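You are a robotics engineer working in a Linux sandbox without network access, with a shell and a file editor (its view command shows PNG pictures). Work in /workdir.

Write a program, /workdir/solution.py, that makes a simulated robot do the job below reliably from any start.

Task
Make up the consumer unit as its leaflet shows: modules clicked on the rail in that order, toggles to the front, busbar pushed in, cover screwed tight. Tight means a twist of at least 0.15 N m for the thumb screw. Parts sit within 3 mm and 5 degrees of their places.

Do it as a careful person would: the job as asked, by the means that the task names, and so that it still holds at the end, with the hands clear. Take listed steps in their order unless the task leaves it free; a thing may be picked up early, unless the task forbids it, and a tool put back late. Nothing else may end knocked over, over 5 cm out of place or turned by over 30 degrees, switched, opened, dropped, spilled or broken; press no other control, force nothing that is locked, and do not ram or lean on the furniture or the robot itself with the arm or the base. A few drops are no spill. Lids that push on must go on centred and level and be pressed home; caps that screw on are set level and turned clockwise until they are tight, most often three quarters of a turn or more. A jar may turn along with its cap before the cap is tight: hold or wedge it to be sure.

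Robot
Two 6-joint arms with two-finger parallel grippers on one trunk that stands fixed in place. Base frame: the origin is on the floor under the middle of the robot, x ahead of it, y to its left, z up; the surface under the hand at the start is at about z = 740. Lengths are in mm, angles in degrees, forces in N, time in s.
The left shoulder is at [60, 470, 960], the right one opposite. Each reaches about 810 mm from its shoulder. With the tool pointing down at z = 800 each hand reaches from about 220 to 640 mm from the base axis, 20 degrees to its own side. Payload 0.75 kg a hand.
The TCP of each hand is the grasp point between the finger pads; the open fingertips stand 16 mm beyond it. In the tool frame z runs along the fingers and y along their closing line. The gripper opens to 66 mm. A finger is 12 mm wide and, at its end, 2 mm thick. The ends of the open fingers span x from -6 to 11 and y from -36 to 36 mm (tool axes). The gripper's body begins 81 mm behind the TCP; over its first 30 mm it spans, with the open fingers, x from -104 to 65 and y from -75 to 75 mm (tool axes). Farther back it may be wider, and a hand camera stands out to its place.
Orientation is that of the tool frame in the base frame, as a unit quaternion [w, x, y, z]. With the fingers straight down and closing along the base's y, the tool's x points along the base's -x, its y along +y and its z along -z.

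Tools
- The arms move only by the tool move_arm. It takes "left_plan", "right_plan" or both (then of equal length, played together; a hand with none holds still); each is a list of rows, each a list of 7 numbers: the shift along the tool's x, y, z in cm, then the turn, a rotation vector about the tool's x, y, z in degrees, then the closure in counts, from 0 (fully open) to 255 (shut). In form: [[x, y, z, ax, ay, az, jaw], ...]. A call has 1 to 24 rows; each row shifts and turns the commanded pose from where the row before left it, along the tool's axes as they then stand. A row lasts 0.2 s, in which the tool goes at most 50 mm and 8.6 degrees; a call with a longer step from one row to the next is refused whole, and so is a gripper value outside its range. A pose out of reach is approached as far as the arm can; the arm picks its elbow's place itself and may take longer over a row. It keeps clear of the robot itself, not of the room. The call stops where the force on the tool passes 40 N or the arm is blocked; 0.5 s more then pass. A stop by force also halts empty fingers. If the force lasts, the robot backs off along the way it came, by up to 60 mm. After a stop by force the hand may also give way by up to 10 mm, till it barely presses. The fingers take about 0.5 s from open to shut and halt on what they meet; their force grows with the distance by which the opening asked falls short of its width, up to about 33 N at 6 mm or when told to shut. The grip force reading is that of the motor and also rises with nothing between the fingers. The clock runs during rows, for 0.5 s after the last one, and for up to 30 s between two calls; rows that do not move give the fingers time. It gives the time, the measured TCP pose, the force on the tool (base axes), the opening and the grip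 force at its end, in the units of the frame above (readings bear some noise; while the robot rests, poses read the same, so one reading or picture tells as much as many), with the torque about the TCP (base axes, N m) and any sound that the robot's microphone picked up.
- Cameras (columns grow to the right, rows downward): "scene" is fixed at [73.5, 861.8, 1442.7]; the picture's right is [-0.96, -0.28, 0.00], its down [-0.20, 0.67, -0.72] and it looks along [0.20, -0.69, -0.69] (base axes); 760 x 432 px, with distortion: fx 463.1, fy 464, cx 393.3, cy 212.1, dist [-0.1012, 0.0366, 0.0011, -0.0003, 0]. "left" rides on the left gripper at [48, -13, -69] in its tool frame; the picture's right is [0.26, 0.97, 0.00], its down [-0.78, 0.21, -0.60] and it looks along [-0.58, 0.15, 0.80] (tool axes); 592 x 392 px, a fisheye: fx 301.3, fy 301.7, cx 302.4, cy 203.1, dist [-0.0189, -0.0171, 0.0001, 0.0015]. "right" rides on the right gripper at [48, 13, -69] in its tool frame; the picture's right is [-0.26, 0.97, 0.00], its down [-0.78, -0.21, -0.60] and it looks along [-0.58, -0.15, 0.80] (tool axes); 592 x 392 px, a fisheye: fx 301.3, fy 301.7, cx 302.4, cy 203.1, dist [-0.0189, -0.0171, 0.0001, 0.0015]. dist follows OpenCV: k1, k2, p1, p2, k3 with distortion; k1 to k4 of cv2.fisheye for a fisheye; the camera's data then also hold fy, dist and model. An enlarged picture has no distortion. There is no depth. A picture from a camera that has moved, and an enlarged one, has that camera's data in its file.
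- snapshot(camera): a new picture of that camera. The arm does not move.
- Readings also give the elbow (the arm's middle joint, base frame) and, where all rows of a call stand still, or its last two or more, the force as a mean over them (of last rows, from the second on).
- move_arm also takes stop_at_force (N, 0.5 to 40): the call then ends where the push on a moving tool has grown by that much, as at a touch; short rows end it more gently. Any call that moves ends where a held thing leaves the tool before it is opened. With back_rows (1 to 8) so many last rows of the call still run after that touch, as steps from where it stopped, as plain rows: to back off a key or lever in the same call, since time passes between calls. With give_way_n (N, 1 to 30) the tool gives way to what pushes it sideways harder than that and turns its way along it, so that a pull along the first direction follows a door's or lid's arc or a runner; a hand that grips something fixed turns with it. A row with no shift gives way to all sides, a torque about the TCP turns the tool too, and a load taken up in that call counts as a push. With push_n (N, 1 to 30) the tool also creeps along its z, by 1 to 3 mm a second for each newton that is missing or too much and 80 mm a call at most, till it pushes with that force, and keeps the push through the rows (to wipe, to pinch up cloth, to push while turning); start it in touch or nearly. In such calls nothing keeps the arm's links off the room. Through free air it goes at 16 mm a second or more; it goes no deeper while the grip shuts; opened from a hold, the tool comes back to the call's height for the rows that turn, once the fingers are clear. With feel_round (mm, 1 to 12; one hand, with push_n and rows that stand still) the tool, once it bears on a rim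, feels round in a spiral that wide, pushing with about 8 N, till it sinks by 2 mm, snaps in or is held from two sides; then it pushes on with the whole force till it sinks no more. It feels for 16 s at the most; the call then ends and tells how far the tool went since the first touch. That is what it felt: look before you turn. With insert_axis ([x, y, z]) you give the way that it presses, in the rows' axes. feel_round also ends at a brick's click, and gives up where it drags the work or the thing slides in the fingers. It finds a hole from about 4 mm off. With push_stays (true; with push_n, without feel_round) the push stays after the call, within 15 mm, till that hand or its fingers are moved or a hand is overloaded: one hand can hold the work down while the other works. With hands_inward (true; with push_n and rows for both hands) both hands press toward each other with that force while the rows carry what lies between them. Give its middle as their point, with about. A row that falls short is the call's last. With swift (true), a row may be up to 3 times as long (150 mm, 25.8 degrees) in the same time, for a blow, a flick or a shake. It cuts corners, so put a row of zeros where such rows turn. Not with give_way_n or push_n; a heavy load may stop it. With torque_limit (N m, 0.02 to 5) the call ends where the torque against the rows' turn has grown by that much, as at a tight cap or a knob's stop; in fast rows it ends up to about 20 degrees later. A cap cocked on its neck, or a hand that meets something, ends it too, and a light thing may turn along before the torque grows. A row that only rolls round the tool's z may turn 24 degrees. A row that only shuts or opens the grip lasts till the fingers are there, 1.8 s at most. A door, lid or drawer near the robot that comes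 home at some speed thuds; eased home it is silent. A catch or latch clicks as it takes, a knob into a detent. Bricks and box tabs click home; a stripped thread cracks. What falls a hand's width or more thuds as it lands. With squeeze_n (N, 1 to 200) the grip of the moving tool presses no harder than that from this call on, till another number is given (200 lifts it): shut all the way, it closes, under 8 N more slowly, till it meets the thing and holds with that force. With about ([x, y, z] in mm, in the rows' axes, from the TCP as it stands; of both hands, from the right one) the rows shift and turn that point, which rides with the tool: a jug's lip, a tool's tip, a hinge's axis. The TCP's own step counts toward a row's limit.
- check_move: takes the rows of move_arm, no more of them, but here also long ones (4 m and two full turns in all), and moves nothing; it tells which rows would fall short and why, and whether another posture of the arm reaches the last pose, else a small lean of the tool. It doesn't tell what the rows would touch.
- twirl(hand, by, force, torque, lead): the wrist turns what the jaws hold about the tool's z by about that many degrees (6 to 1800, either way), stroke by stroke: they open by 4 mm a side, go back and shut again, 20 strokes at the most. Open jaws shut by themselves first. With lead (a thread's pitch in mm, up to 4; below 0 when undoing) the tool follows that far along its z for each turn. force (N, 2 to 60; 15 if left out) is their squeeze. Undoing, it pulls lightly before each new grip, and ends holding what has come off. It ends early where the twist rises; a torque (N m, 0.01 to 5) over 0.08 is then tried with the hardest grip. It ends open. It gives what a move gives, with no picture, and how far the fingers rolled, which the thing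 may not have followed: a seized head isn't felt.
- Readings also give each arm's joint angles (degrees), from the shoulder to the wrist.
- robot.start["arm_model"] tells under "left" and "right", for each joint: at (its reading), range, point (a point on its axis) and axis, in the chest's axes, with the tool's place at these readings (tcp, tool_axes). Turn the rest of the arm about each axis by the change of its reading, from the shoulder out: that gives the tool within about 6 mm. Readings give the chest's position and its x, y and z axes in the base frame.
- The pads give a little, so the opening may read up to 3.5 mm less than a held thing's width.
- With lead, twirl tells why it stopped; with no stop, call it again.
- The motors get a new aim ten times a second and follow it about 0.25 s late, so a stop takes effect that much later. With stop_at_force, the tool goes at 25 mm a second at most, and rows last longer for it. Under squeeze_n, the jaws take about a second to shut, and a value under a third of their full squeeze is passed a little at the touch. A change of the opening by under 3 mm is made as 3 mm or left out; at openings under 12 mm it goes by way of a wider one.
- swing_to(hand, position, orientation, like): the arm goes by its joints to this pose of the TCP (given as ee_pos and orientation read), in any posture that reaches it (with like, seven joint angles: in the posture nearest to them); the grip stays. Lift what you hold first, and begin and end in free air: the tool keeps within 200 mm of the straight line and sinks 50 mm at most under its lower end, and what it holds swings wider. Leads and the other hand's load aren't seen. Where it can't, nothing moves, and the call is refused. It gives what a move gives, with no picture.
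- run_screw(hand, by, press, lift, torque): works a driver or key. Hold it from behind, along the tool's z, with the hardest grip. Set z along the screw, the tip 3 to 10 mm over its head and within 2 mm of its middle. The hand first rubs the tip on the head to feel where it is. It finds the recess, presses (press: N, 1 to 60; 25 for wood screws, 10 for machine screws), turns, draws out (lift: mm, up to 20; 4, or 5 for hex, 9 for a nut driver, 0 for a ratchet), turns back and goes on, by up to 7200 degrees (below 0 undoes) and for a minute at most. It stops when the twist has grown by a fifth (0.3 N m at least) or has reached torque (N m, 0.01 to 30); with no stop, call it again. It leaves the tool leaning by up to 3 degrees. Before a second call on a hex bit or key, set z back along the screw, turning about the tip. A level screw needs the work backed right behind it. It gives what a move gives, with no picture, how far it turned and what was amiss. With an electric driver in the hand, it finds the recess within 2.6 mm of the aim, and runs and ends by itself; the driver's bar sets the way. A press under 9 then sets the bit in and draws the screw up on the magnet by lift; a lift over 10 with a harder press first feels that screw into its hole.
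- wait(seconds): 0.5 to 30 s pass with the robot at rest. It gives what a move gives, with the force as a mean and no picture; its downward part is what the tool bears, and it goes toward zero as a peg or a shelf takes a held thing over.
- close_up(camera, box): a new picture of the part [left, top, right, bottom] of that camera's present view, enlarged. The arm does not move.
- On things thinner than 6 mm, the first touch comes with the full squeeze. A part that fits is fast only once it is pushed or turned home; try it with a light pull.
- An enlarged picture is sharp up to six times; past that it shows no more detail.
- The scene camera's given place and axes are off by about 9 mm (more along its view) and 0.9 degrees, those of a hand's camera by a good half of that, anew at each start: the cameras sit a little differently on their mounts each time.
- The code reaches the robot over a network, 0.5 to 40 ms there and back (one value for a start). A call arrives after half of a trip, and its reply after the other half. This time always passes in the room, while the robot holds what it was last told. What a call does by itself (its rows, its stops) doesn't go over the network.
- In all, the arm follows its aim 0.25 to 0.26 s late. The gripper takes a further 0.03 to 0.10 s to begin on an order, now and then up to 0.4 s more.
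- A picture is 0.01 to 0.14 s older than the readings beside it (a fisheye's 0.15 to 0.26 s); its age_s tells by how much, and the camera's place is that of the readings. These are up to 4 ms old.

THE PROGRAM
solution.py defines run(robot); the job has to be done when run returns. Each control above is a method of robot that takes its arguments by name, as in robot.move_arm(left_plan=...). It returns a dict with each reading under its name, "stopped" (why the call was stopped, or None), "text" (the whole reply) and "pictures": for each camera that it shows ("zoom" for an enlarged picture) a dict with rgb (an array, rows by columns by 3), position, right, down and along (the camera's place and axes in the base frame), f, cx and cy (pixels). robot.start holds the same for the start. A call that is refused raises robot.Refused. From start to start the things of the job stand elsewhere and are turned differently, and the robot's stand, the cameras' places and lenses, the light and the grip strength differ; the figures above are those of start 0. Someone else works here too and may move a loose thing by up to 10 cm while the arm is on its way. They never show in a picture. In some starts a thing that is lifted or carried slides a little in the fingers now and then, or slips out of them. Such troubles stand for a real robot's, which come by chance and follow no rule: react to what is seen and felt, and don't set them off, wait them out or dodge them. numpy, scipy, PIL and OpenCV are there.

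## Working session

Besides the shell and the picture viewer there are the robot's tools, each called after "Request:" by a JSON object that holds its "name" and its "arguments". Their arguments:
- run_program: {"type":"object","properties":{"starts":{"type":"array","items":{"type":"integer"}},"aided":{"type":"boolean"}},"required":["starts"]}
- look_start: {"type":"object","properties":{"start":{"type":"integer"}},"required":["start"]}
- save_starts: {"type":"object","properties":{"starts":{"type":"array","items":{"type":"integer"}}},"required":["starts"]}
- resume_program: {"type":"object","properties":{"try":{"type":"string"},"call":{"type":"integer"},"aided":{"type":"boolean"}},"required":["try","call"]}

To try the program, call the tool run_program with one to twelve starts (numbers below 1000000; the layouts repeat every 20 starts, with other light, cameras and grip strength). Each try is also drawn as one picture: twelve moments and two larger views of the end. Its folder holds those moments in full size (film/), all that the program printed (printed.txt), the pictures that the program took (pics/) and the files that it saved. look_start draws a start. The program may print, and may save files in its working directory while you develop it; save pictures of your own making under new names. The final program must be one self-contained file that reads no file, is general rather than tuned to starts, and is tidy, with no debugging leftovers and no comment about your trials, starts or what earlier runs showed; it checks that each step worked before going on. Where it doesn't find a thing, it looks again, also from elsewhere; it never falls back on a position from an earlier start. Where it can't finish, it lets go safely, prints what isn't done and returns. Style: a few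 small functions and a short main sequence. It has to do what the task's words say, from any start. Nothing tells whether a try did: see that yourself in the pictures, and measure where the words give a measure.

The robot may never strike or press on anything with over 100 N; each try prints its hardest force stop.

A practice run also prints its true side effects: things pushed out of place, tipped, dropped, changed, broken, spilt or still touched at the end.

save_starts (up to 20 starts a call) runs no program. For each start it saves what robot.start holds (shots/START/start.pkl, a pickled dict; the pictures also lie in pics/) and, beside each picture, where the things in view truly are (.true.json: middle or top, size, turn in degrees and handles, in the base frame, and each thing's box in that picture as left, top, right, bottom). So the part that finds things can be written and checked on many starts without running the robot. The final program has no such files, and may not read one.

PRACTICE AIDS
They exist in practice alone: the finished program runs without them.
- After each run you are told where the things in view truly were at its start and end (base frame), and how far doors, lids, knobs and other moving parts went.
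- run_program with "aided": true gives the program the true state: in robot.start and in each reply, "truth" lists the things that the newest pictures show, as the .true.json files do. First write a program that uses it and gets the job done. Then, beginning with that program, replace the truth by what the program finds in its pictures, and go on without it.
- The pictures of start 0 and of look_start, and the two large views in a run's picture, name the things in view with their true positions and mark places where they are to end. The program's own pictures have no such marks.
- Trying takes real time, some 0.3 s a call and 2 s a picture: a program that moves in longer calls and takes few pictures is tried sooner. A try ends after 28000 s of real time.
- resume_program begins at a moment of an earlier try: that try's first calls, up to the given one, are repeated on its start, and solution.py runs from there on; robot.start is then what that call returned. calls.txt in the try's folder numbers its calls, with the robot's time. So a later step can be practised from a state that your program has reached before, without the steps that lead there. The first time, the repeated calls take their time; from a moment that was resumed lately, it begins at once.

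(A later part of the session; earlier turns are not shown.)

```bash
cd /workdir; cat src/job.py
```

```text
from bench import *


# ---------------------------------------------------------------- handling

WIDE = [110, 0, 490, 330]       # the part of a hand camera's view that shows the load and what is under it


class Seat:
    """A place for an arm's load, fixed to the unit or the board. Offsets are in the base's axes."""

    def __init__(self, bench, arm, base, place):
        self.bench, self.arm, self.base, self.place = bench, arm, base, place

    def tool(self, x=0.0, y=0.0, z=0.0):
        return self.base.pose @ shift(x, y, z) @ self.place @ inv(self.arm.grasp)

    def off(self):
        return gap(self.place, inv(self.base.pose) @ self.arm.pose @ self.arm.grasp)

    def look(self, spread=3):
        """Finds the load and the unit afresh."""
        arm, size = self.arm, self.arm.load.size
        view = arm.picture([0, 0, 592, 392] if size > 100 else WIDE)
        near = view if size > 30 else arm.look(apply(arm.pose @ arm.grasp, arm.load.corners))
        self.bench.check_load(arm, near, (1.5, 0.5, 1.5, 2 if size > 100 else 0.5, 1.5 if size > 30 else 3, 1))
        self.bench.refind(view, self.base, (spread, spread, 1.5, 0.3, 0.3, spread / 3))
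        dbg.log(' off', self.off())  # dev

    def approach(self, *offsets):
        """Brings the load over the seat and nearer, offset by offset, with a look at each."""
        self.arm.travel(self.tool(*offsets[0]), self.bench.level + CARRY)
        self.look(6)
        for offset in offsets[1:]:
            self.arm.go(self.tool(*offset), step=np.clip(offset[2] / 2, 3, 20))
            self.look()

    def bear(self, force, *offsets):
        """Takes the load through the offsets as far as it goes, bearing down with about that force. Gives its height."""
        self.arm.go(*[self.tool(*offset) for offset in offsets], step=2, force=[0, 0, -force])
        dbg.log(' bear', force, np.array(offsets[-1]), self.off(), self.arm.reading('wrist_force'), self.arm.sounds, self.arm.reply['t'])  # dev
        return self.off()[2]

    def press(self, force, x, y, slant=0.0):
        """Presses the load down where it is, toward an offset and with a slant toward the right."""
        self.arm.press(self.tool(x, y, self.off()[2]), self.base.pose[:3, :3] @ [slant, 0, -1] * force)
        dbg.log(' press', force, self.off(), self.arm.reading('wrist_force'), self.arm.sounds)  # dev

    def set_down(self):
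        """Lets the load down from just over the seat till it bears."""
        for z in 0, -3, -6, -9:
            if self.bear(3, (0, 0, z)) > z:
                return


def take(bench, arm, thing, grasp):
    """Looks at the thing afresh, grips it, lifts it and sees how it sits in the fingers."""
    bench.use(arm)
    floor, arm.span, arm.opening = bench.level + HOVER, grasp.span, grasp.opening
    thing.uses[arm.hand, grasp.pose.tobytes()] += 1
    arm.grip(grasp.opening, at_once=False)
    hover = arm.raised(backed_off(thing.pose @ grasp.pose, floor), floor)
    aside = arm.raised(hover @ shift(np.clip(apply(inv(grasp.pose), thing.corners)[:, 0].max() - 35, 0, 45)), floor)
    arm.travel(hover if np.isnan(arm.postures(aside)).any() else aside, floor + 10)
    tilt = 0.4 if np.abs(thing.pose[2, :3]).max() > 0.998 else 3
    bench.refind(arm.look(apply(thing.pose, thing.corners), 25), thing, (6, 6, 1 + tilt, tilt, tilt, 3 if thing.size > 30 else 6))
    T = thing.pose @ grasp.pose
    arm.go(arm.withdrawn(drawn_up(T, 30), floor), drawn_up(T, 22), step=20)
    arm.go(drawn_up(T, 5), step=8)
    arm.settle(T, 1.3, 4)
    dbg.log('  settled', gap(T, arm.pose))  # dev
    arm.grip(0)
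    if not -3.5 < arm.width - grasp.span < 2.5:
        raise Trouble(f'the fingers missed the {thing.name} part')
    miss = gap(np.eye(4), inv(T) @ arm.pose) * [1, 0, 1, 0, 1, 0]       # the pads centre and align what they grip
    arm.load, arm.grasp = thing, inv(grasp.pose @ nudge(np.eye(4), miss))
    arm.go(arm.raised(T, bench.level + CARRY), step=20)
    bench.check_load(arm, arm.look(apply(arm.pose @ arm.grasp, thing.corners)), (3, 0.7, 3, 4 if thing.size > 100 else 0.7, 3, 1))
    dbg.log('  grip vs plan', gap(grasp.pose, inv(arm.grasp)))  # dev


def let_go(bench, arm, opening=None):
    """Lets up, opens the fingers and draws them up."""
    arm.let_up()
    if arm.load:
        arm.load.pose, arm.load = arm.pose @ arm.grasp, None
    arm.grip(max(opening or arm.opening, arm.width + 6 * (arm.jaw == 255)))
    arm.go(arm.withdrawn(drawn_up(arm.pose, 30), bench.level + HOVER), step=20)


def put_down(bench, arm, places=None, costs=None):
    """Sets the load down at the best of the places that its present grasp allows."""
    thing, relief = arm.load, bench.relief(arm.load)
    places, costs = free_places(thing, bench.board, relief) if places is None else (places, costs)
    costs = costs + grasp_costs(arm, thing, inv(arm.grasp), arm.opening, shift(z=3) @ places, relief)
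    costs = costs + sum(6 * (norm(places[:, :3, 3] - point, axis=1) < 80) for point in bench.shunned)
    if np.isinf(costs.min(initial=np.inf)):
        raise Trouble(f'there is no room to put the {thing.name} part down')
    seat = Seat(bench, arm, bench.board, inv(bench.board.pose) @ places[costs.argmin()])
    dbg.log(' put down', dbg.pv(seat.place), costs.min())  # dev
    bench.shunned.append(places[costs.argmin(), :3, 3])
    arm.travel(seat.tool(z=16), bench.level + CARRY)
    arm.go(seat.tool(z=8), step=4)
    seat.set_down()
    let_go(bench, arm)
    bench.shunned.pop()
    thing.pose = rested(thing, thing.pose, bench.board)


def make_room(bench, thing, goal):
    """Moves away a loose neighbour that keeps the hands from a thing."""
    def helps(gone):
        return plan_grasp(bench.arms, thing, goal, bench.board, Relief(bench.board, [t for t in bench.things(thing) if t not in gone]))

    middle = apply(thing.pose, thing.middle)
    apart = {other: norm(apply(other.pose, other.shape.P) - middle, axis=1).min() for other in bench.things(thing)[1:]}
    near = [other for other in apart if apart[other] < 170]
    for other in sorted(near if helps(near) else [], key=lambda other: (not helps([other]), apart[other])):
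        plan = plan_grasp(bench.arms, other, None, bench.board, bench.relief(other))
        if plan:
            arm, grasp, (places, costs) = plan
            dbg.log('ROOM', other.name, arm.hand, dbg.pv(other.pose), 'tool z', (other.pose @ grasp.pose)[:3, 2], grasp[1:])  # dev
            take(bench, arm, other, grasp)
            return put_down(bench, arm, places, costs + (230 - norm(places[:, :3, 3] - middle, axis=1)).clip(0) / 5)
    raise Trouble(f'no way to grip the {thing.name} part was found')


def fetch(bench, name, place):
    """Gets a thing into the left hand, gripped so that it can go to a place in the unit; gives that seat."""
    left, thing = bench.left, bench.left.load or bench.pick(name)
    for _ in range(8):
        goal, relief = bench.unit.pose @ place, bench.relief(thing)
        if left.load:
            costs = grasp_costs(left, thing, inv(left.grasp), left.opening, goal @ thing.twins, relief, False)
            return Seat(bench, left, bench.unit, place @ thing.twins[costs.argmin()])
        plan, bench.last_grasp = plan_grasp(bench.arms, thing, goal, bench.board, relief), False
        if not plan:
            make_room(bench, thing, goal)
            continue
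        arm, grasp, onward = plan
        dbg.log('TAKE', thing.name, arm.hand, dbg.pv(thing.pose), 'tool z', (thing.pose @ grasp.pose)[:3, 2], grasp[1:], 't', bench.working.reply['t'])  # dev
        take(bench, arm, thing, grasp)
        if onward:
            put_down(bench, arm, *onward)
        bench.last_grasp = not onward
    raise Trouble(f'the {name} part could not be brought into the left hand')


# ---------------------------------------------------------------- the steps

MODULES = [('red', -81), ('black', -45), ('blue', -18), ('yellow', 0), ('blue', 18),
           ('green', 36), ('yellow', 54), ('green', 72), ('blank', 90)]
BUSBAR_X, BUSBAR_Y = 18, -33


def rub_in(seat, upper, lower):
    """Brings a module down a little behind its seat, clear of the ribs, at the upper and then at the lower sideways
    offset; works it to and fro till its feet drop over the rail, and presses it till it clicks."""
    arm, rail = seat.arm, seat.bench.rail
    arm.go(seat.tool(upper, 2.2, 25), step=3)
    arm.go(seat.tool(upper, 2.2, 12), step=4)
    seat.look()
    seat.bear(3, (lower, 2.2, 10), (lower, 2.2, 2))
    for lead in 2, 3.5, 5, 3:
        _, y, z = seat.off()[:3]
        if not arm.clicked and (3 if abs(y - rail) < 0.7 else 2) < z < 9:
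            seat.bear(3, (lower, rail + lead * np.sign(rail - y), 2))
    for force in range(8, 25, 4):
        if not arm.clicked and seat.off()[2] < 9:
            seat.press(force, lower, rail, -0.15)


def click_on(bench, name, x):
    """Clicks a module on the rail, guided by its left neighbour or, for the first, by the rail's end stop."""
    seat = fetch(bench, name, shift(x, RAIL_Y, SEAT_Z))
    arm = seat.arm
    seat.approach((5, 0, 88), (4, 2, 28))
    arm.sounds = ''
    try:
        for aim in -1.5, -2.8, -0.5, -1.5:
            rub_in(seat, *((0.5, aim + 1) if x == MODULES[0][1] else (aim, aim)))
            if arm.clicked:
                break
            arm.go(seat.tool(*seat.off()[:2], 28), step=6)
            seat.look()
    except Trouble:
        if not arm.clicked:
            raise
    if not arm.clicked:
        raise Trouble(f'the {name} module did not click')
    bench.rail = (bench.rail + np.clip(seat.off()[1], -2.5, 1)) / 2
    bench.fitted(arm.load, seat.place)
    let_go(bench, arm)


def lay_busbar(bench, aside):
    """Lays the busbar on the ribs, with its teeth before the modules' terminals."""
    seat = fetch(bench, 'busbar', shift(BUSBAR_X + aside, -52, RIB_TOP))
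    seat.approach((0, 0, 72), (0, 0, 34), (0, 0, 13))
    for within in np.linspace(1.1, 1.9, 5):
        seat.arm.settle(seat.tool(z=6), 0.8, 5)
        seat.bear(2, (0, 0, 0))
        seat.look()
        if (np.abs(seat.off()) < [within, 4, 5, 5, 3, 2]).all():
            return let_go(bench, seat.arm, 21)
        seat.arm.go(seat.tool(z=14), step=6)
    raise Trouble('the busbar would not lie straight')


def push_busbar(bench):
    """Lays the busbar on the ribs and pushes it in with the fingertips, working it sideways where its teeth catch."""
    arm, unit, bar, aside = bench.left, bench.unit, bench.pick('busbar'), 0.0
    home = shift(BUSBAR_X, BUSBAR_Y, RIB_TOP)

    def off():
        return gap(home, inv(unit.pose) @ bar.pose)

    def ready():
        return (np.abs(off() + [0, 12, 0, 0, 0, 0]) < [2.7 if off()[1] < -13 else 7, 16, 7, 10, 5, 5]).all()

    def tips(y, z=36, x=0.0):
        return unit.pose @ shift(BUSBAR_X + x, BUSBAR_Y + y - 7, z) @ down((0, 0, 0), -90, -15) @ shift(-7.35, 0, -16.4)

    def look():
        view = arm.picture(WIDE)
        bench.refind(view, unit, (3, 3, 1.5, 0.3, 0.3, 1))
        bench.refind(view, bar, (4, 4, 1, 1, 1, 2))
        dbg.log(' bar', off())  # dev

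    def push(force, y, x=0.0):
        """Pushes the bar toward y; it is taken to be where the fingertips get to."""
        arm.go(tips(y, x=x), step=2, force=force * unit.pose[:3, 1])
        reached = gap(tips(0), arm.pose)[:3] @ unit.pose[:3, 1]
        bar.pose = unit.pose @ shift(off()[0], min(max(reached, off()[1]), 0)) @ home
        dbg.log(' push', force, y, x, 'reached %.1f' % reached, arm.reading('wrist_force'))  # dev

    for _ in range(4):
        if arm.load or not ready():
            lay_busbar(bench, aside)
        bench.use(arm)
        arm.grip(44, at_once=False)
        arm.travel(tips(-28, 70), bench.level + HOVER)
        look()
        if ready():
            break
        aside = np.clip(aside - 0.6 * off()[0], -2, 2)
    for force, within in (8, 1.8), (14, 2.2), (20, 2.6):
        if not ready():
            break
        side = -np.sign(off()[0])
        arm.go(tips(off()[1] - 8, 42), step=8)
        arm.settle(tips(off()[1] - 5), 1.5, 4)
        push(2, -4)
        for wag in 9, -9:
            if off()[1] < -8:
                push(5, -6, wag * side)
        push(force, min(0, off()[1] + 6))
        arm.go(tips(off()[1] - 12, 38), tips(-28, 70), step=10)
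        look()
        if (np.abs(off()) < [4, within, 3.5, 6, 4, 3]).all():
            return bench.fitted(bar, home)
    raise Trouble('the busbar did not go in')


def put_cover_on(bench):
    """Lowers the cover, held by one handle, over the modules' noses onto the unit's walls."""
    seat = fetch(bench, 'cover', shift(z=WALL_TOP))
    arm, thing = seat.arm, seat.arm.load
    seat.approach((0, 0, 85), (0, 0, 50), (0, 0, 32))
    for wag in 4, 6, 8, 4, 6, 8:
        arm.settle(seat.tool(z=24), 1.0, 4)
        seat.look()
        arm.settle(seat.tool(z=22), 1.0, 4)
        seat.bear(0, (0, 0, 12))
        for x, y in (0, -wag), (0, wag), (-wag, 0), (wag, 0):
            if seat.off()[2] > 14:
                seat.bear(0, (x, y, 12), (0, 0, 12))
        seat.bear(0, (0, 0, 6))
        seat.look()
        if seat.off()[2] < 11:
            break
        arm.go(seat.tool(*seat.off()[:2], 32), step=6)
        seat.look()
    else:
        raise Trouble('the cover would not go down')
    arm.settle(seat.tool(z=4), 1.0, 3)
    seat.bear(2, (0, 0, -2))
    let_go(bench, arm, 18)
    thing.pose = bench.unit.pose @ seat.place
    bench.refind(arm.picture([0, 0, 592, 392]), thing, (3, 3, 3, 1, 1, 1))
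    off = gap(seat.place, inv(bench.unit.pose) @ thing.pose)
    dbg.log(' cover', off)  # dev
    if (np.abs(off) > [6, 6, 9, 4, 4, 3]).any():
        raise Trouble('the cover does not sit right')
    bench.unit.shape, bench.unit.pose = bench.unit.shape.solids(), levelled(thing.pose, bench.level)
    bench.fitted(thing, seat.place)


def stand_screw(bench, place):
    """Stands a screw in a post. That it is in the post's hole shows by how far it sinks below the cover's top."""
    seat = fetch(bench, 'screw', place)
    arm = seat.arm
    seat.approach((0, 0, 43), (0, 0, 21))
    for aims in np.array([[(0, 0), (0, 0)], [(0, -1), (0, 1)], [(1, 0), (-1, 0)]]) * 1.3:
        arm.go(seat.tool(0, 9, 11), step=4)
        top = seat.bear(2, (0, 9, 2))
        for aim in aims:
            arm.go(seat.tool(*seat.off()[:2], top + 5), step=4)
            arm.settle(seat.tool(*aim, top + 5), 0.8, 5)
            seat.bear(2, (*aim, top - 7))
            x, y = 2.5 * unit_vector(aim - seat.off()[:2])
            for rub in (x, y), (-y, x), (-x, -y), (y, -x):
                if seat.off()[2] > top - 5.2:
                    seat.bear(2, (*aim + rub, top - 7))
            dbg.log(' sunk %.1f' % (top - seat.off()[2]))  # dev
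            if seat.off()[2] < top - 4.5:
                return let_go(bench, arm, 32)
        arm.go(seat.tool(*seat.off()[:2], 18), step=6)
        seat.look()
    raise Trouble('the screw did not go into its post')


def turn_screw(bench, knob, x, strokes):
    """Turns the screw in the post at x down, stroke by stroke, with a grip that slips before the thread
    would strip. Tells whether it is tight."""
    arm, unit = bench.left, bench.unit
    bearing = np.degrees(np.arctan2(*(knob.pose[:3, 3] - arm.chain.points[0])[1::-1]))

    def tool(yaw, z=COVER_TOP + WALL_TOP + 6.5):
        return down([*knob.pose[:2, 3], unit.pose[2, 3] + z], bearing + yaw) @ shift(z=-16.4)

    def look():
        bench.refind(arm.picture(WIDE), unit, (3, 3, 1.5, 0.3, 0.3, 1))
        knob.pose = unit.pose @ shift(x, POST_Y, POST_TOP - 5)
        bench.refind(arm.look(apply(knob.pose, knob.corners)), knob, (1, 1, 3, 1, 1, 1))
        dbg.log(' knob', dbg.pv(inv(unit.pose) @ knob.pose))  # dev
        if not stands_in(bench, knob, x):
            raise Trouble('the screw does not stand in its post')
        return (inv(unit.pose) @ knob.pose)[2, 3]

    bench.use(arm)
    arm.opening = 34
    arm.grip(34, at_once=False)
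    arm.travel(tool(0, 105), bench.level + HOVER + 10)
    look()
    arm.go(tool(0), step=8)
    for _ in range(strokes):
        arm.roll(arm.q[5] + arm.lead[5] - 105)
        arm.settle(tool(105), 1.8, 2)
        arm.let_up()
        arm.grip(0)
        if abs(arm.width - 22) > 3:
            raise Trouble('the fingers missed the screw')
        twist = arm.roll(205, torque_limit=0.2)
        dbg.log(' stroke %.3f' % twist, arm.q[5].round(), arm.width, arm.reply['stopped'], arm.sounds)  # dev
        if twist > 0.1 or arm.reply['stopped']:
            twist = np.mean([arm.roll(8) for _ in range(5)][1:])
            dbg.log('  twist %.3f' % twist)  # dev
        arm.let_up()
        arm.grip(34)
        if twist > 0.19:
            break
    arm.go(tool(np.clip(arm.q[5], -105, 105), 105), step=15)
    return twist > 0.19 and look() < POST_TOP - 6


def stands_in(bench, knob, x):
    return knob.pose[2, 2] > 0.98 and norm(apply(inv(bench.unit.pose), knob.pose[:3, 3]) - [x, POST_Y, POST_TOP - 5]) < 7


def start_screw(bench, x):
    """Stands a screw in the post at x and turns it till its thread holds it."""
    knob = bench.left.load or bench.pick('screw')
    if bench.left.load or not stands_in(bench, knob, x):
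        stand_screw(bench, shift(x, POST_Y, POST_TOP - 3))
    turn_screw(bench, knob, x, 2)
    bench.loose.remove(knob)
    bench.screws[x] = knob


def tighten_screw(bench, x):
    if not turn_screw(bench, bench.screws[x], x, 16):
        raise Trouble('the screw did not get tight')


# ---------------------------------------------------------------- the job

def recover(bench, afresh):
    """Draws the working hand back. A load is put down unless it can be kept for another try, and all
    things are found again where any is missing or a fresh start is called for."""
    arm = bench.working or bench.left
    arm.let_up()
    if arm.load and arm.width < arm.span - 5:
        arm.load.pose, arm.load.lost, arm.load = arm.pose @ arm.grasp, True, None
    if not arm.load:
        let_go(bench, arm)
    else:
        arm.go(arm.raised(shift(z=10) @ arm.pose, bench.level + CARRY), step=10)
        if bench.last_grasp and not bench.unit.lost and (not afresh or arm.load.stands):
            return
        put_down(bench, arm)
    if afresh or bench.missing():
        bench.survey()


def attempt(bench, step, *arguments):
    """Does a step; after trouble, tidies up and tries it again."""
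    for tries in range(7):
        try:
            if tries:
                recover(bench, afresh=tries % 2 == 0)
            return step(bench, *arguments)
        except (Trouble, bench.left.robot.Refused) as trouble:
            print(f'Trouble: {trouble}.')
            dbg.log('TROUBLE', trouble, bench.working.reply['t'])  # dev
    raise Trouble('there was too much trouble')


def clear_away(bench):
    """Puts down what is still held and takes both hands out of the way."""
    for arm, pose in (bench.right, bench.PARKED['right']), (bench.left, down((330, 60, 1060), 0)):
        try:
            if arm.load:
                put_down(bench, arm)
            arm.travel(pose, 880)
        except (Trouble, arm.robot.Refused) as trouble:
            print(f'Trouble: {trouble}.')


def plan_of_work():
    return [('find the parts', Bench.survey),
            *[(f'click the {name} module on', click_on, name, x) for name, x in MODULES],
            ('push the busbar in', push_busbar), ('put the cover on', put_cover_on),
            ('start the right screw', start_screw, POST_X), ('start the left screw', start_screw, -POST_X),
            ('tighten the left screw', tighten_screw, -POST_X), ('tighten the right screw', tighten_screw, POST_X)]


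def run(robot):
    bench = Bench(robot, [cover(), *(module(name) for name, _ in MODULES), busbar(), screw(), screw()])
    work = plan_of_work()
    try:
        while work:
            attempt(bench, *work[0][1:])
            work.pop(0)
    except Trouble:
        print('Not done:', '; '.join(what for what, *_ in work) + '.')
    clear_away(bench)
```

```bash
cd /workdir; cat src/bench.py src/arm.py
```

```text
from plan import *
import dbg  # dev


# ---------------------------------------------------------------- what is known of the bench

class Bench:
    """The two arms, and the things with the places where they were last seen."""
    PARKED = {'left': down((280, 520, 1050), 0), 'right': down((280, -380, 1050), 0)}
    SIGHTS = [(-300, 10), (-170, 50), (-20, 130), (120, 120), (200, 0), (270, 110), (340, -20), (420, 80)]     # from the unit

    def __init__(self, robot, loose):
        self.arms = self.left, self.right = Arm(robot, 'left'), Arm(robot, 'right')
        self.board, self.unit, self.loose = Thing('board', board_shape()), Thing('unit', unit_shape()), loose
        self.level, self.working, self.calibrated, self.rng = TABLE + BOARD_HEIGHT, None, [], np.random.default_rng(0)
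        self.last_grasp = False         # whether the left hand's load is gripped fit to go to its place
        self.shunned = []               # points where putting something down has failed
        self.rail = -0.8                # how far behind their seats the modules seem to be as they click
        self.screws = {}                # those that are in their posts, by their x

    def things(self, but=None):
        for arm in self.arms:
            if arm.load:
                arm.load.pose = arm.pose @ arm.grasp
        return [t for t in (self.unit, *self.loose, *self.screws.values()) if t is not but and (t is self.unit or not t.lost)]

    def missing(self):
        return [t for t in (self.unit, *self.loose) if t.lost]

    def blockers(self, but):
        return [(t.shape, t.pose) for t in self.things(but)]

    def relief(self, but):
        return Relief(self.board, self.things(but))

    def pick(self, name):
        """The loose thing of that name; of two alike, the one on the unit, or else the upright one or the one farther back."""
        def rank(thing):
            x, y, _ = apply(inv(self.unit.pose) @ thing.pose, thing.middle)
            return abs(x) < 125 and abs(y) < 95, thing.pose[2, 2] > 0.9, y

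        alike = [t for t in self.loose if t.name == name and not t.lost]
        if not alike:
            raise Trouble(f'no {name} part was found')
        return max(alike, key=rank)

    def fitted(self, thing, place):
        """From now on the thing is part of the unit."""
        self.loose.remove(thing)
        self.unit.shape.join(thing.shape, place[:3, 3])

    def use(self, arm):
        """Gets the other arm out of this one's way, and calibrates this one the first time."""
        other = self.right if arm is self.left else self.left
        if self.working is not arm:
            other.travel(self.PARKED[other.hand], 880)
        self.working = arm
        if arm not in self.calibrated:
            self.calibrate(arm)
            self.calibrated.append(arm)

    def find_unit(self, arm):
        """Looks along the bench till the unit shows."""
        for y in 240, 120, 380, 0, 500, 240, -100:
            target = np.array([370, y, self.level])
            for view in overview(arm, target, self.rng):
                T, score = spot(view, self.unit, target)
                dbg.log('spot', y, '%.2f' % score, dbg.pv(T), dbg.keep('first', arm, view))  # dev
                if score > 0.8:
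                    return levelled(T, self.level)
        raise Trouble('the unit was not found')

    def calibrate(self, arm):
        """Finds the camera's mount and the joints' offsets by looking at the fingers and the unit."""
        unit, known = self.unit, bool(self.calibrated)
        for _ in range(3):
            if measure_fingers(arm) > 0.8:
                break
            arm.go(shift(z=15) @ arm.pose @ turn(z=40))
        for _ in range(3):
            unit.pose, seen, worst = unit.pose if known else self.find_unit(arm), [], np.inf
            for pose in varied_outlooks(arm, unit.pose[:3, 3], self.rng):
                arm.go(pose)
                view = arm.look(apply(unit.pose, unit.corners), 25 if len(seen) < 2 else 12)
                T, score = best_fit(view, unit.shape, unit.pose, (12, 12, 8, 2, 2, 3), tries=20)
                T, score = (T, score) if score > 0.82 else spot(view, unit, unit.pose[:3, 3])
                dbg.log('cal', arm.hand, arm.q.round(), 'score %.2f' % score, gap(unit.pose, T), dbg.keep('cal', arm, view))  # dev
                if score > 0.78:
                    seen.append((arm.q - arm.PLAY * arm.side, inv(arm.pose) @ T))
                    unit.pose, worst = solve_offsets(arm, seen, unit.pose, known)
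            dbg.log('offsets', arm.offset, 'flange', gap(np.eye(4), arm.flange), 'worst %.1f' % worst, 'unit', dbg.pv(unit.pose))  # dev
            if len(seen) >= 4 and worst < 5:
                self.level = unit.pose[2, 3]
                return
            known = False
        raise Trouble(f'the {arm.hand} arm could not be calibrated')

    def survey(self):
        """Finds all things afresh; while any is missing, looks again from elsewhere."""
        self.use(self.working or self.left)
        views = {arm: [] for arm in self.arms}
        for thing in self.unit, *self.loose:
            thing.lost = True
        for again in range(3):
            for arm in sorted(self.arms, key=lambda arm: arm is not self.working):
                targets = apply(self.unit.pose, np.c_[self.SIGHTS + again * self.rng.uniform(-40, 40, (8, 2)), np.zeros(8)])
                for target in targets[(targets[:, 1] > 40) == (arm is self.left)][::1 if arm is self.left else -1]:
                    self.use(arm)
                    arm.grip(66, at_once=False)
                    views[arm] += overview(arm, target, self.rng)
                    dbg.keep('s', arm, views[arm][-1])  # dev
            self.search([group for group in views.values() if group], again == 2)
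            if not self.missing():
                return

    def search(self, groups, everywhere):
        """Places the missing things where the views show them at rest: in all views together, then in each arm's own. What is
        still missing is sought as it may lie after a fall, round where it was or everywhere. Doubtful fits come last."""
        area, views, fits = apply(self.unit.pose, box_corners((-540, -200, 0), (540, 230, 0)))[:, :2], sum(groups, []), []
        if self.board.pose is None:
            self.find_board(views, area)
        for group in [views] + groups * (len(groups) > 1):
            if self.missing():
                self.match(self.missing(), EdgeMaps(group, area.min(0), area.max(0), 2.0), False, fits, views)
        for thing in [t for t in self.missing() if t is not self.unit]:
            near = area if everywhere or thing.pose is None else apply(thing.pose, thing.middle)[:2] + [[-110], [110]]
            self.match([thing], EdgeMaps(views, near.min(0), near.max(0), 2.0), True, fits, views)
        self.accept(fits, 0, views)

    def match(self, things, maps, tumbled, fits, views):
        """Adds fits of the things at their former poses and at the maps' best ones, first a few; accepts the good ones."""
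        hunches, group = {}, [view for view, *_ in maps.views]
        covered = tumbled and all(t.name == 'screw' for t in self.loose)
        levels = [self.level, self.level + WALL_TOP + COVER_TOP][:1 + covered]
        for depth, least in (3, 0.8), (15, 0.72):
            for shape, thing in {thing.shape: thing for thing in things if thing.lost}.items():
                alike = [t for t in things if t.lost and t.shape is shape]
                if shape not in hunches:
                    swept = [T for poses in zip(*(maps.sweep(thing, level, tumbled) for level in levels)) for T in poses
                             if tumbled or thing is self.unit or not overlaps(thing, T, [self.unit])]
                    hunches[shape] = iter([t.pose for t in alike if t.pose is not None] + swept)
                for pose in islice((T for T in hunches[shape] if not self.taken(thing, T)), depth + len(alike)):
                    for T, score, seen in (confirm(group, thing, T, self.blockers(thing)) for T in lookalikes(thing, pose)):
                        if score > (0.8 if tumbled else 0.72):
                            fits.append((score - 0.08 * (T[2, 2] < 0.99), shape, T, seen))
                self.accept(fits, least, views)

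    def accept(self, fits, least, views):
        """Places missing things by the fits that score over the least, best first; of two alike, the one that was nearer."""
        for score, shape, T, seen in sorted((fit for fit in fits if fit[0] > least), key=lambda fit: -fit[0]):
            for thing in sorted(self.missing(), key=lambda t: t.pose is not None and norm(gap(t.pose, T)[:3])):
                if thing.shape is shape and not self.taken(thing, T) and voted_name(seen, thing, self.blockers(thing)) == thing.name:
                    self.place(thing, T, views)
                    dbg.log('found', thing.name, least, '%.2f' % score, dbg.pv(thing.pose))  # dev
                    break

    def taken(self, thing, T):
        return overlaps(thing, T, [t for t in self.things(thing) if t is not self.unit])

    def place(self, thing, T, views):
        """Notes where a thing was found. The blank's two ends differ only by a hole; unless that shows, it faces as before."""
        if thing.name == 'blank':
            former = self.board.pose if thing.pose is None else thing.pose
            if hole_votes(views, thing, T, self.blockers(thing)) + 0.5 * T[:3, 1] @ former[:3, 1] < 0:
                T = T @ turn(z=180)
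        in_unit = thing is not self.unit and overlaps(thing, T, [self.unit])
        thing.pose, thing.lost = T if in_unit else rested(thing, T, self.board), False

    def find_board(self, views, area):
        poses = EdgeMaps(views, area.min(0), area.max(0), 5.0).sweep(self.board, self.level)[:3]
        poses = [T for pose in poses for T in lookalikes(self.board, pose) if T[:3, 0] @ self.unit.pose[:3, 0] > 0.7]
        sights = [(view, self.board.shape) for view in views]
        fits = [fit(sights, T, leeway(T, (8, 8, 0.01, 0.01, 0.01, 1)), (12, 8, 5), self.blockers(None))
                for T in (*poses, self.unit.pose @ shift(y=30))]
        dbg.log('board', [(round(s, 2), dbg.pv(inv(self.unit.pose) @ T)[[0, 1, 5]]) for T, s in fits])  # dev
        self.board.pose = max(fits, key=lambda r: r[1])[0]

    def refind(self, view, thing, spread):
        """Corrects a thing's pose by a picture."""
        others, spreads = self.blockers(thing), [spread, np.multiply(spread, (4, 4, 1, 1, 1, 3)), (7, 7, 3, 8, 8, 4)]
        T, spreads = (levelled(thing.pose, self.level), spreads[:2]) if thing is self.unit else (thing.pose, spreads)
        T, score = track(view, thing, T, spreads, None, others)
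        dbg.log('  refind', thing.name, '%.2f' % score, gap(thing.pose, T), dbg.show(view, [(thing.shape, T)], thing.name, others))  # dev
        if score < 0.55 or norm(gap(thing.pose, T)[:3]) > 14 and name_of(view, thing, T, others) not in (thing.name, None):
            thing.lost = True
            raise Trouble(f'the {thing.name} part is not where it was')
        thing.pose, thing.lost = T, False

    def check_load(self, arm, view, spread):
        """Finds how the load sits in the fingers."""
        thing, spreads = arm.load, [spread, np.multiply(spread, (3, 1, 3, 2, 6, 2))]
        T, score = track(view, thing, arm.pose @ arm.grasp, spreads, arm.pose @ shift(z=10), self.blockers(thing))
        dbg.log('  held', thing.name, '%.2f' % score, gap(arm.grasp, inv(arm.pose) @ T), 'w', arm.width, dbg.show(view, [(thing.shape, T)], 'held', self.blockers(thing)))  # dev
        if score < 0.45:
            raise Trouble(f'the {thing.name} part has slid in the fingers')
        arm.grasp = inv(arm.pose) @ T


def track(view, thing, T, spreads, frame, others):
    """The best fit near T within the first of the spreads or, while that is poor, within the next.
    The farther off another fit lies, the better it has to be."""
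    best = best_fit(view, thing.shape, T, spreads[0], frame, 12, others)
    for spread in spreads[1:]:
        if best[1] < 0.72:
            found = best_fit(view, thing.shape, T, spread, frame, 30, others)
            best = found if found[1] > best[1] + 0.04 + 0.004 * norm(gap(T, found[0])[:3]) else best
    echoes = [best_fit(view, thing.shape, best[0] @ echo, spreads[0], frame, 1, others) for echo in thing.echoes]
    return max([best, *((G, score - 0.03) for G, score in echoes)], key=lambda r: r[1])
from parts import *


# ---------------------------------------------------------------- the arms

class Trouble(Exception):
    """A step that did not work."""


class Chain:
    """The six turning joints of an arm, from the robot's arm model."""
    JOINTS = [0, 1, 3, 4, 5, 6]
    LOW, HIGH = np.array([[-120, -60, 22, -120, 8, -171], [120, 66, 170, 120, 122, 171]])
    CRANK = 11.24           # degrees by which the upper arm is cranked at the elbow

    def __init__(self, start, hand):
        model = start['arm_model'][hand]
        chest = shift(*start['chest position'])
        chest[:3, :3] = np.transpose(start['chest axes'])
        self.home = np.array(model['at'])[self.JOINTS]
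        self.points = apply(chest, np.array(model['point'])[self.JOINTS])
        self.axes = unit_vector(np.array(model['axis'])[self.JOINTS] @ chest[:3, :3].T)
        tool = shift(*model['tcp'])
        tool[:3, :3] = Rotation.from_matrix(np.transpose(model['tool_axes'])).as_matrix()
        self.tool = chest @ tool

    def forward(self, q):
        """The tool's pose, and its gap per degree of each joint."""
        T, points, axes = np.eye(4), [], []
        for point, axis, angle in zip(self.points, self.axes, q - self.home):
            points.append(apply(T, point))
            axes.append(T[:3, :3] @ axis)
            step = turn(*(axis * angle))
            step[:3, 3] = point - step[:3, :3] @ point
            T = T @ step
        T = T @ self.tool
        return T, np.c_[np.radians(np.cross(axes, T[:3, 3] - np.array(points))), axes].T

    def solve(self, T, q):
        """Joint angles near q that put the tool at T, or None."""
        q, scale = np.array(q, float), np.array([1, 1, 1, 3, 3, 3])
        for _ in range(25):
            at, J = self.forward(q)
            miss, J = gap(at, T) * scale, J * scale[:, None]
            if norm(miss) < 0.01:
                return q
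            step = np.linalg.solve(J.T @ J + 1e-3 * np.eye(6), J.T @ miss)
            q += step * min(1, 35 / np.abs(step).max())
        return None

    def postures(self, T):
        """The elbow-up joint angles for a stack of tool poses; NaN where there are none in range."""
        shoulder, elbow, wrist = self.points[[1, 2, 4]]
        upper, fore = norm(elbow - shoulder), norm(wrist - elbow)
        w = T[..., :3, 3] - norm(self.tool[:3, 3] - wrist) * T[..., :3, 2] - shoulder
        bearing = np.arctan2(w[..., 1], w[..., 0])
        bend = np.arccos(np.clip(((w ** 2).sum(-1) - upper ** 2 - fore ** 2) / (2 * upper * fore), -1, 1))
        lean = np.arccos(w[..., 2] / norm(w, axis=-1)) - np.arctan2(fore * np.sin(bend), upper + fore * np.cos(bend))
        M = Rotation.from_euler('yz', np.c_[np.ravel(lean + bend), np.ravel(bearing)]).inv().as_matrix()
        M = M.reshape(*bend.shape, 3, 3) @ T[..., :3, :3]
        hand = self.axes[0, 2]
        q = np.degrees(np.stack([hand * bearing, lean, bend, hand * np.arctan2(M[..., 1, 2], M[..., 0, 2]),
                                 np.arccos(M[..., 2, 2].clip(-1, 1)), hand * np.arctan2(M[..., 2, 1], -M[..., 2, 0])], -1))
        q += [0, -self.CRANK, self.CRANK, 0, 0, 0]
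        return np.where(((q > self.LOW) & (q < self.HIGH)).all(-1, keepdims=True), q, np.nan)


class Arm:
    """One arm with its hand and camera. Poses are true ones, as far as calibration tells."""
    PLAY = np.array([0.05, 0.08, 0.1, 0.05, 0.06, 0.05])      # degrees by which a link trails its motor
    STIFFNESS = np.array([2.5, 3.2, 8.8, 1.0, 2.4, 0.2])      # N m per degree

    def __init__(self, robot, hand):
        self.robot, self.hand = robot, hand
        self.chain = Chain(robot.start, hand)
        self.q, self.lead, self.side = self.chain.home.copy(), np.zeros(6), np.zeros(6)
        self.offset, self.flange = np.zeros(6), np.eye(4)
        self.read_mount = inv(self.chain.tool) @ camera_pose(robot.start['pictures'][hand])
        self.mount = self.read_mount
        self.jaw, self.reply, self.sounds = 0, robot.start, ''
        self.load, self.grasp = None, None       # the thing held, and its pose in the tool's frame
        self.span, self.opening = 0, 66          # its width, and an opening that lets go of it

    def reading(self, name):
        return self.reply[f'{self.hand}_{name}']

    @property
    def width(self):
        return self.reading('grip_width')

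    @property
    def clicked(self):
        """Whether more latches have been heard to take than to let go."""
        return self.sounds.count('snap') > self.sounds.count('pop')

    @property
    def pose(self):
        return self.pose_at(self.q - self.PLAY * self.side)

    def pose_at(self, q):
        return self.chain.forward(q + self.offset)[0] @ self.flange

    def postures(self, T):
        return self.chain.postures(T @ inv(self.flange)) - self.offset

    def joints_for(self, T, near=None):
        q = self.postures(T) if near is None else near
        q = None if np.isnan(q[0]) else self.chain.solve(T @ inv(self.flange), q + self.offset)
        return None if q is None else q - self.offset

    def call(self, tool, **arguments):
        """Runs one of the robot's tools and notes where the joints have got to."""
        self.reply = getattr(self.robot, tool)(**arguments)
        self.sounds += self.reply.get('heard') or ''
        T, (w, *v) = shift(*self.reading('ee_pos')), self.reading('orientation')
        T[:3, :3] = Rotation.from_quat([*v, w]).as_matrix()
        before, self.q = self.q, self.chain.solve(T, np.array(self.reading('joint angles'))[Chain.JOINTS])
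        self.side = np.clip(self.side + (self.q - before) / self.PLAY, -1, 1)
        self.lead = self.lead - (self.q - before)

    def command(self, joints):
        """Commands a run of joint angles as rows of move_arm."""
        rows, at = [], self.chain.forward(self.q + self.lead)[0]
        for q in joints:
            goal = self.chain.forward(q)[0]
            step = gap(at, goal)
            for left in range(int(max(norm(step[:3]) / 48, norm(step[3:]) / 8.3)) + 1, 0, -1):
                then = nudge(at, gap(at, goal) / left)
                rows.append([*map(float, (inv(at) @ then)[:3, 3] / 10), *map(float, rotvec(inv(at) @ then)), self.jaw])
                at = then
        self.lead = joints[-1] - self.q
        for first in range(0, len(rows), 24):
            self.call('move_arm', **{self.hand + '_plan': rows[first:first + 24]})
            if self.reply['stopped']:
                self.lead = np.zeros(6)
                raise Trouble(f'the {self.hand} arm was stopped: {self.reply["stopped"]}')

    def band(self, q):
        """The least and the most by which a command can lead a joint that friction still holds."""
        reach = norm(self.chain.forward(q)[0][:2, 3] - self.chain.points[0, :2])
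        friction = np.array([0.06, 0.25 + 0.0017 * reach, 0.22, 0.06, 0.06, 0.06])
        sag = np.array([0, 0.6 - 0.003 * reach, 0, 0, 0, 0])
        return sag - friction, sag + friction

    def strain(self, q, force):
        """The degrees by which each command has to lead for the tool to press with the force."""
        return np.asarray(force) @ self.chain.forward(q)[1][:3] / np.radians(1000) / self.STIFFNESS

    def press(self, T, force):
        """Presses with a force on what holds the tool at or near T."""
        q = self.joints_for(T, self.q)
        aim, (low, high) = q + self.strain(q, force), self.band(q)
        self.command(np.linspace(self.q + self.lead, aim + np.where(aim > self.q, high, low), 4)[[1, 2, 3, 3]])

    def let_up(self):
        """Stops bearing on what the tool touches."""
        self.command([self.q + np.mean(self.band(self.q), 0)] * 2)

    def follow(self, joints, force=None):
        """Takes the links through a run of joint angles, leading each joint by its friction and by the force
        with which the tool is to bear on something. Through free air, it learns from what the joints fall short."""
        at, aim, way, commands, before = self.q - self.PLAY * self.side, self.q + self.lead, np.zeros(6), [], self.q
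        strain = 0 if force is None else self.strain(joints[-1], force)
        for q in *joints, joints[-1]:
            low, high = self.band(q) + q + strain + np.outer([-1, 1], self.PLAY)
            step = np.sign(q - at) * (np.abs(q - at) > 0.04)
            aim = np.select([step > 0, step < 0], [high, low], np.clip(aim, low, high))
            at, way = np.where(step, q, at), np.where(step, step, way)
            commands.append(aim)
        self.command(commands)
        if force is None:
            low, high = self.band(self.q)
            moved = (way != 0) & (np.abs(self.q - before) > 0.04)
            self.lead = np.clip(self.lead + 0.55 * moved * (np.where(way > 0, high, low) - self.lead), low, high)

    def raised(self, T, floor):
        """T, lifted if need be so that the hand and its load are above the floor, and drawn in if that is out of reach."""
        points = hand_points(66) if self.load is None else np.r_[hand_points(66), apply(self.grasp, self.load.corners)]
        inward = unit_vector((self.chain.points[0] - T[:3, 3])[:2])
        poses = np.array([shift(*inward * d, max(0, floor - apply(T, points)[:, 2].min())) @ T for d in range(0, 40, 4)])
        return poses[np.isfinite(self.postures(poses)[:, 0]).argmax()]

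    def withdrawn(self, T, floor):
        """T, drawn up along the fingers' flats till the hand is above the floor."""
        return drawn_up(T, (self.raised(T, floor) - T)[2, 3])

    def route(self, poses, step, floor):
        """Joint angles along straight lines through the poses, eased at both ends of each and slowed where the arm is stretched.
        All but the first and the last line keep above the floor. A load turns about its middle, clear of the robot's stand."""
        q, at, joints = self.q, self.pose, []
        for i, T in enumerate(poses):
            if i < len(poses) - 1 and norm(gap(at, T)) < 0.5:
                continue
            goal = self.joints_for(T)
            if goal is None:
                raise Trouble(f'a place is out of the {self.hand} arm\'s reach')
            start, turns = q, np.abs(goal - q).max() * (norm(gap(at, T)[3:]) > 8)
            n = int(max(norm(T[:3, 3] - at[:3, 3]) / step, turns / 6.5)) + 1
            n += min(n - 1, 2)
            pace = np.cumsum(np.minimum(np.minimum(np.arange(1, n + 1), np.arange(n, 0, -1)), 3.0))
            for share in pace / pace[-1]:
                then = nudge(at, gap(at, T) * share)
                if turns:
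                    then[:3, :3] = self.pose_at(start + (goal - start) * share)[:3, :3]
                if turns and self.load:
                    hub = apply(self.grasp, self.load.middle)
                    then[:3, 3] += apply(at, hub) * (1 - share) + apply(T, hub) * share - apply(then, hub)
                    then[0, 3] += np.clip(STAND_X + 15 - apply(then @ self.grasp, self.load.corners)[:, 0].min(), 0, 250 * share * (1 - share))
                before, q = q, self.joints_for(self.raised(then, floor) if 0 < i < len(poses) - 1 else then, q)
                if q is None:
                    raise Trouble(f'the way is out of the {self.hand} arm\'s reach')
                joints += list(np.linspace(before, q, int(10 * abs(q[2] / before[2] - 1)) + 2)[1:])
            at = T
        return joints

    def go(self, *poses, step=35, floor=0, force=None):
        self.follow(self.route(poses, step, floor), force)

    def travel(self, T, floor):
        """Goes up, across above the floor, and down to T."""
        self.go(self.raised(self.pose, floor), self.raised(T, floor), T, floor=floor)

    def settle(self, T, within=0.6, tries=4):
        """Corrects the pose till the tool is that near to T."""
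        for _ in range(tries):
            if norm(gap(self.pose, T) * [1, 1, 0.5, 1, 1, 0.7]) < within:
                break
            self.go(T)

    def grip(self, width, at_once=True):
        """Sets the opening, now or with the next move; 0 shuts the fingers on what is between them."""
        self.jaw = int(np.interp(width, [0, 21.9, 42.9, 65.9], [255, 170, 90, 0]))
        if at_once:
            self.command([self.q + self.lead] * 3)

    def roll(self, degrees, **options):
        """Turns the last joint alone, clockwise as seen along the fingers. Gives the twist at the end."""
        n = int(abs(degrees) / 24) + 1
        rows = [[0, 0, 0, 0, 0, float(degrees) / n, self.jaw]] * n + [[0, 0, 0, 0, 0, 0, self.jaw]] * 2
        self.lead[5] += degrees * (self.chain.axes[5] @ self.chain.tool[:3, 2])
        self.call('move_arm', **{self.hand + '_plan': rows}, **options)
        if self.reply['stopped']:
            self.lead = np.zeros(6)
        return -self.pose[:3, 2] @ self.reading('ft_torque')

    def picture(self, box):
        reply = self.robot.close_up(camera=self.hand, box=box)
        self.sounds += reply.get('heard') or ''
        pic = reply['pictures']['zoom']
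        self.q = self.chain.solve(camera_pose(pic) @ inv(self.read_mount), self.q)
        return View(pic, self.pose @ self.mount, [(finger_blocker(self.width), self.pose)])

    def look(self, points, margin=15):
        """A picture of the part of the camera's view that holds the points."""
        P = apply(inv(self.pose @ self.mount), points)
        r = np.hypot(P[:, :1], P[:, 1:2]) + 1e-6
        uv = np.clip(P[:, :2] / r * np.arctan2(r, P[:, 2:]) * 300 + [302, 203], [70, 0], [530, 392])
        low, high = uv.min(0) - margin, uv.max(0) + margin
        half = np.maximum(high - low, 0.8 * (high - low).max().clip(220)) / 2
        middle = np.clip((low + high) / 2, half, [592, 392] - half)
        return self.picture([int(v) for v in np.clip([*(middle - half), *(middle + half)], 0, [592, 392] * 2)])


def drawn_up(T, height):
    """The tool's pose after a rise that keeps the fingers' flats in their planes."""
    way = [0, 0, 1] - T[2, 1] * T[:3, 1]
    return shift(*way / max(way[2], 0.3) * height) @ T


def camera_pose(pic):
    T = shift(*pic['position'])
    T[:3, :3] = Rotation.from_matrix(np.c_[pic['right'], pic['down'], pic['along']]).as_matrix()
    return T
```

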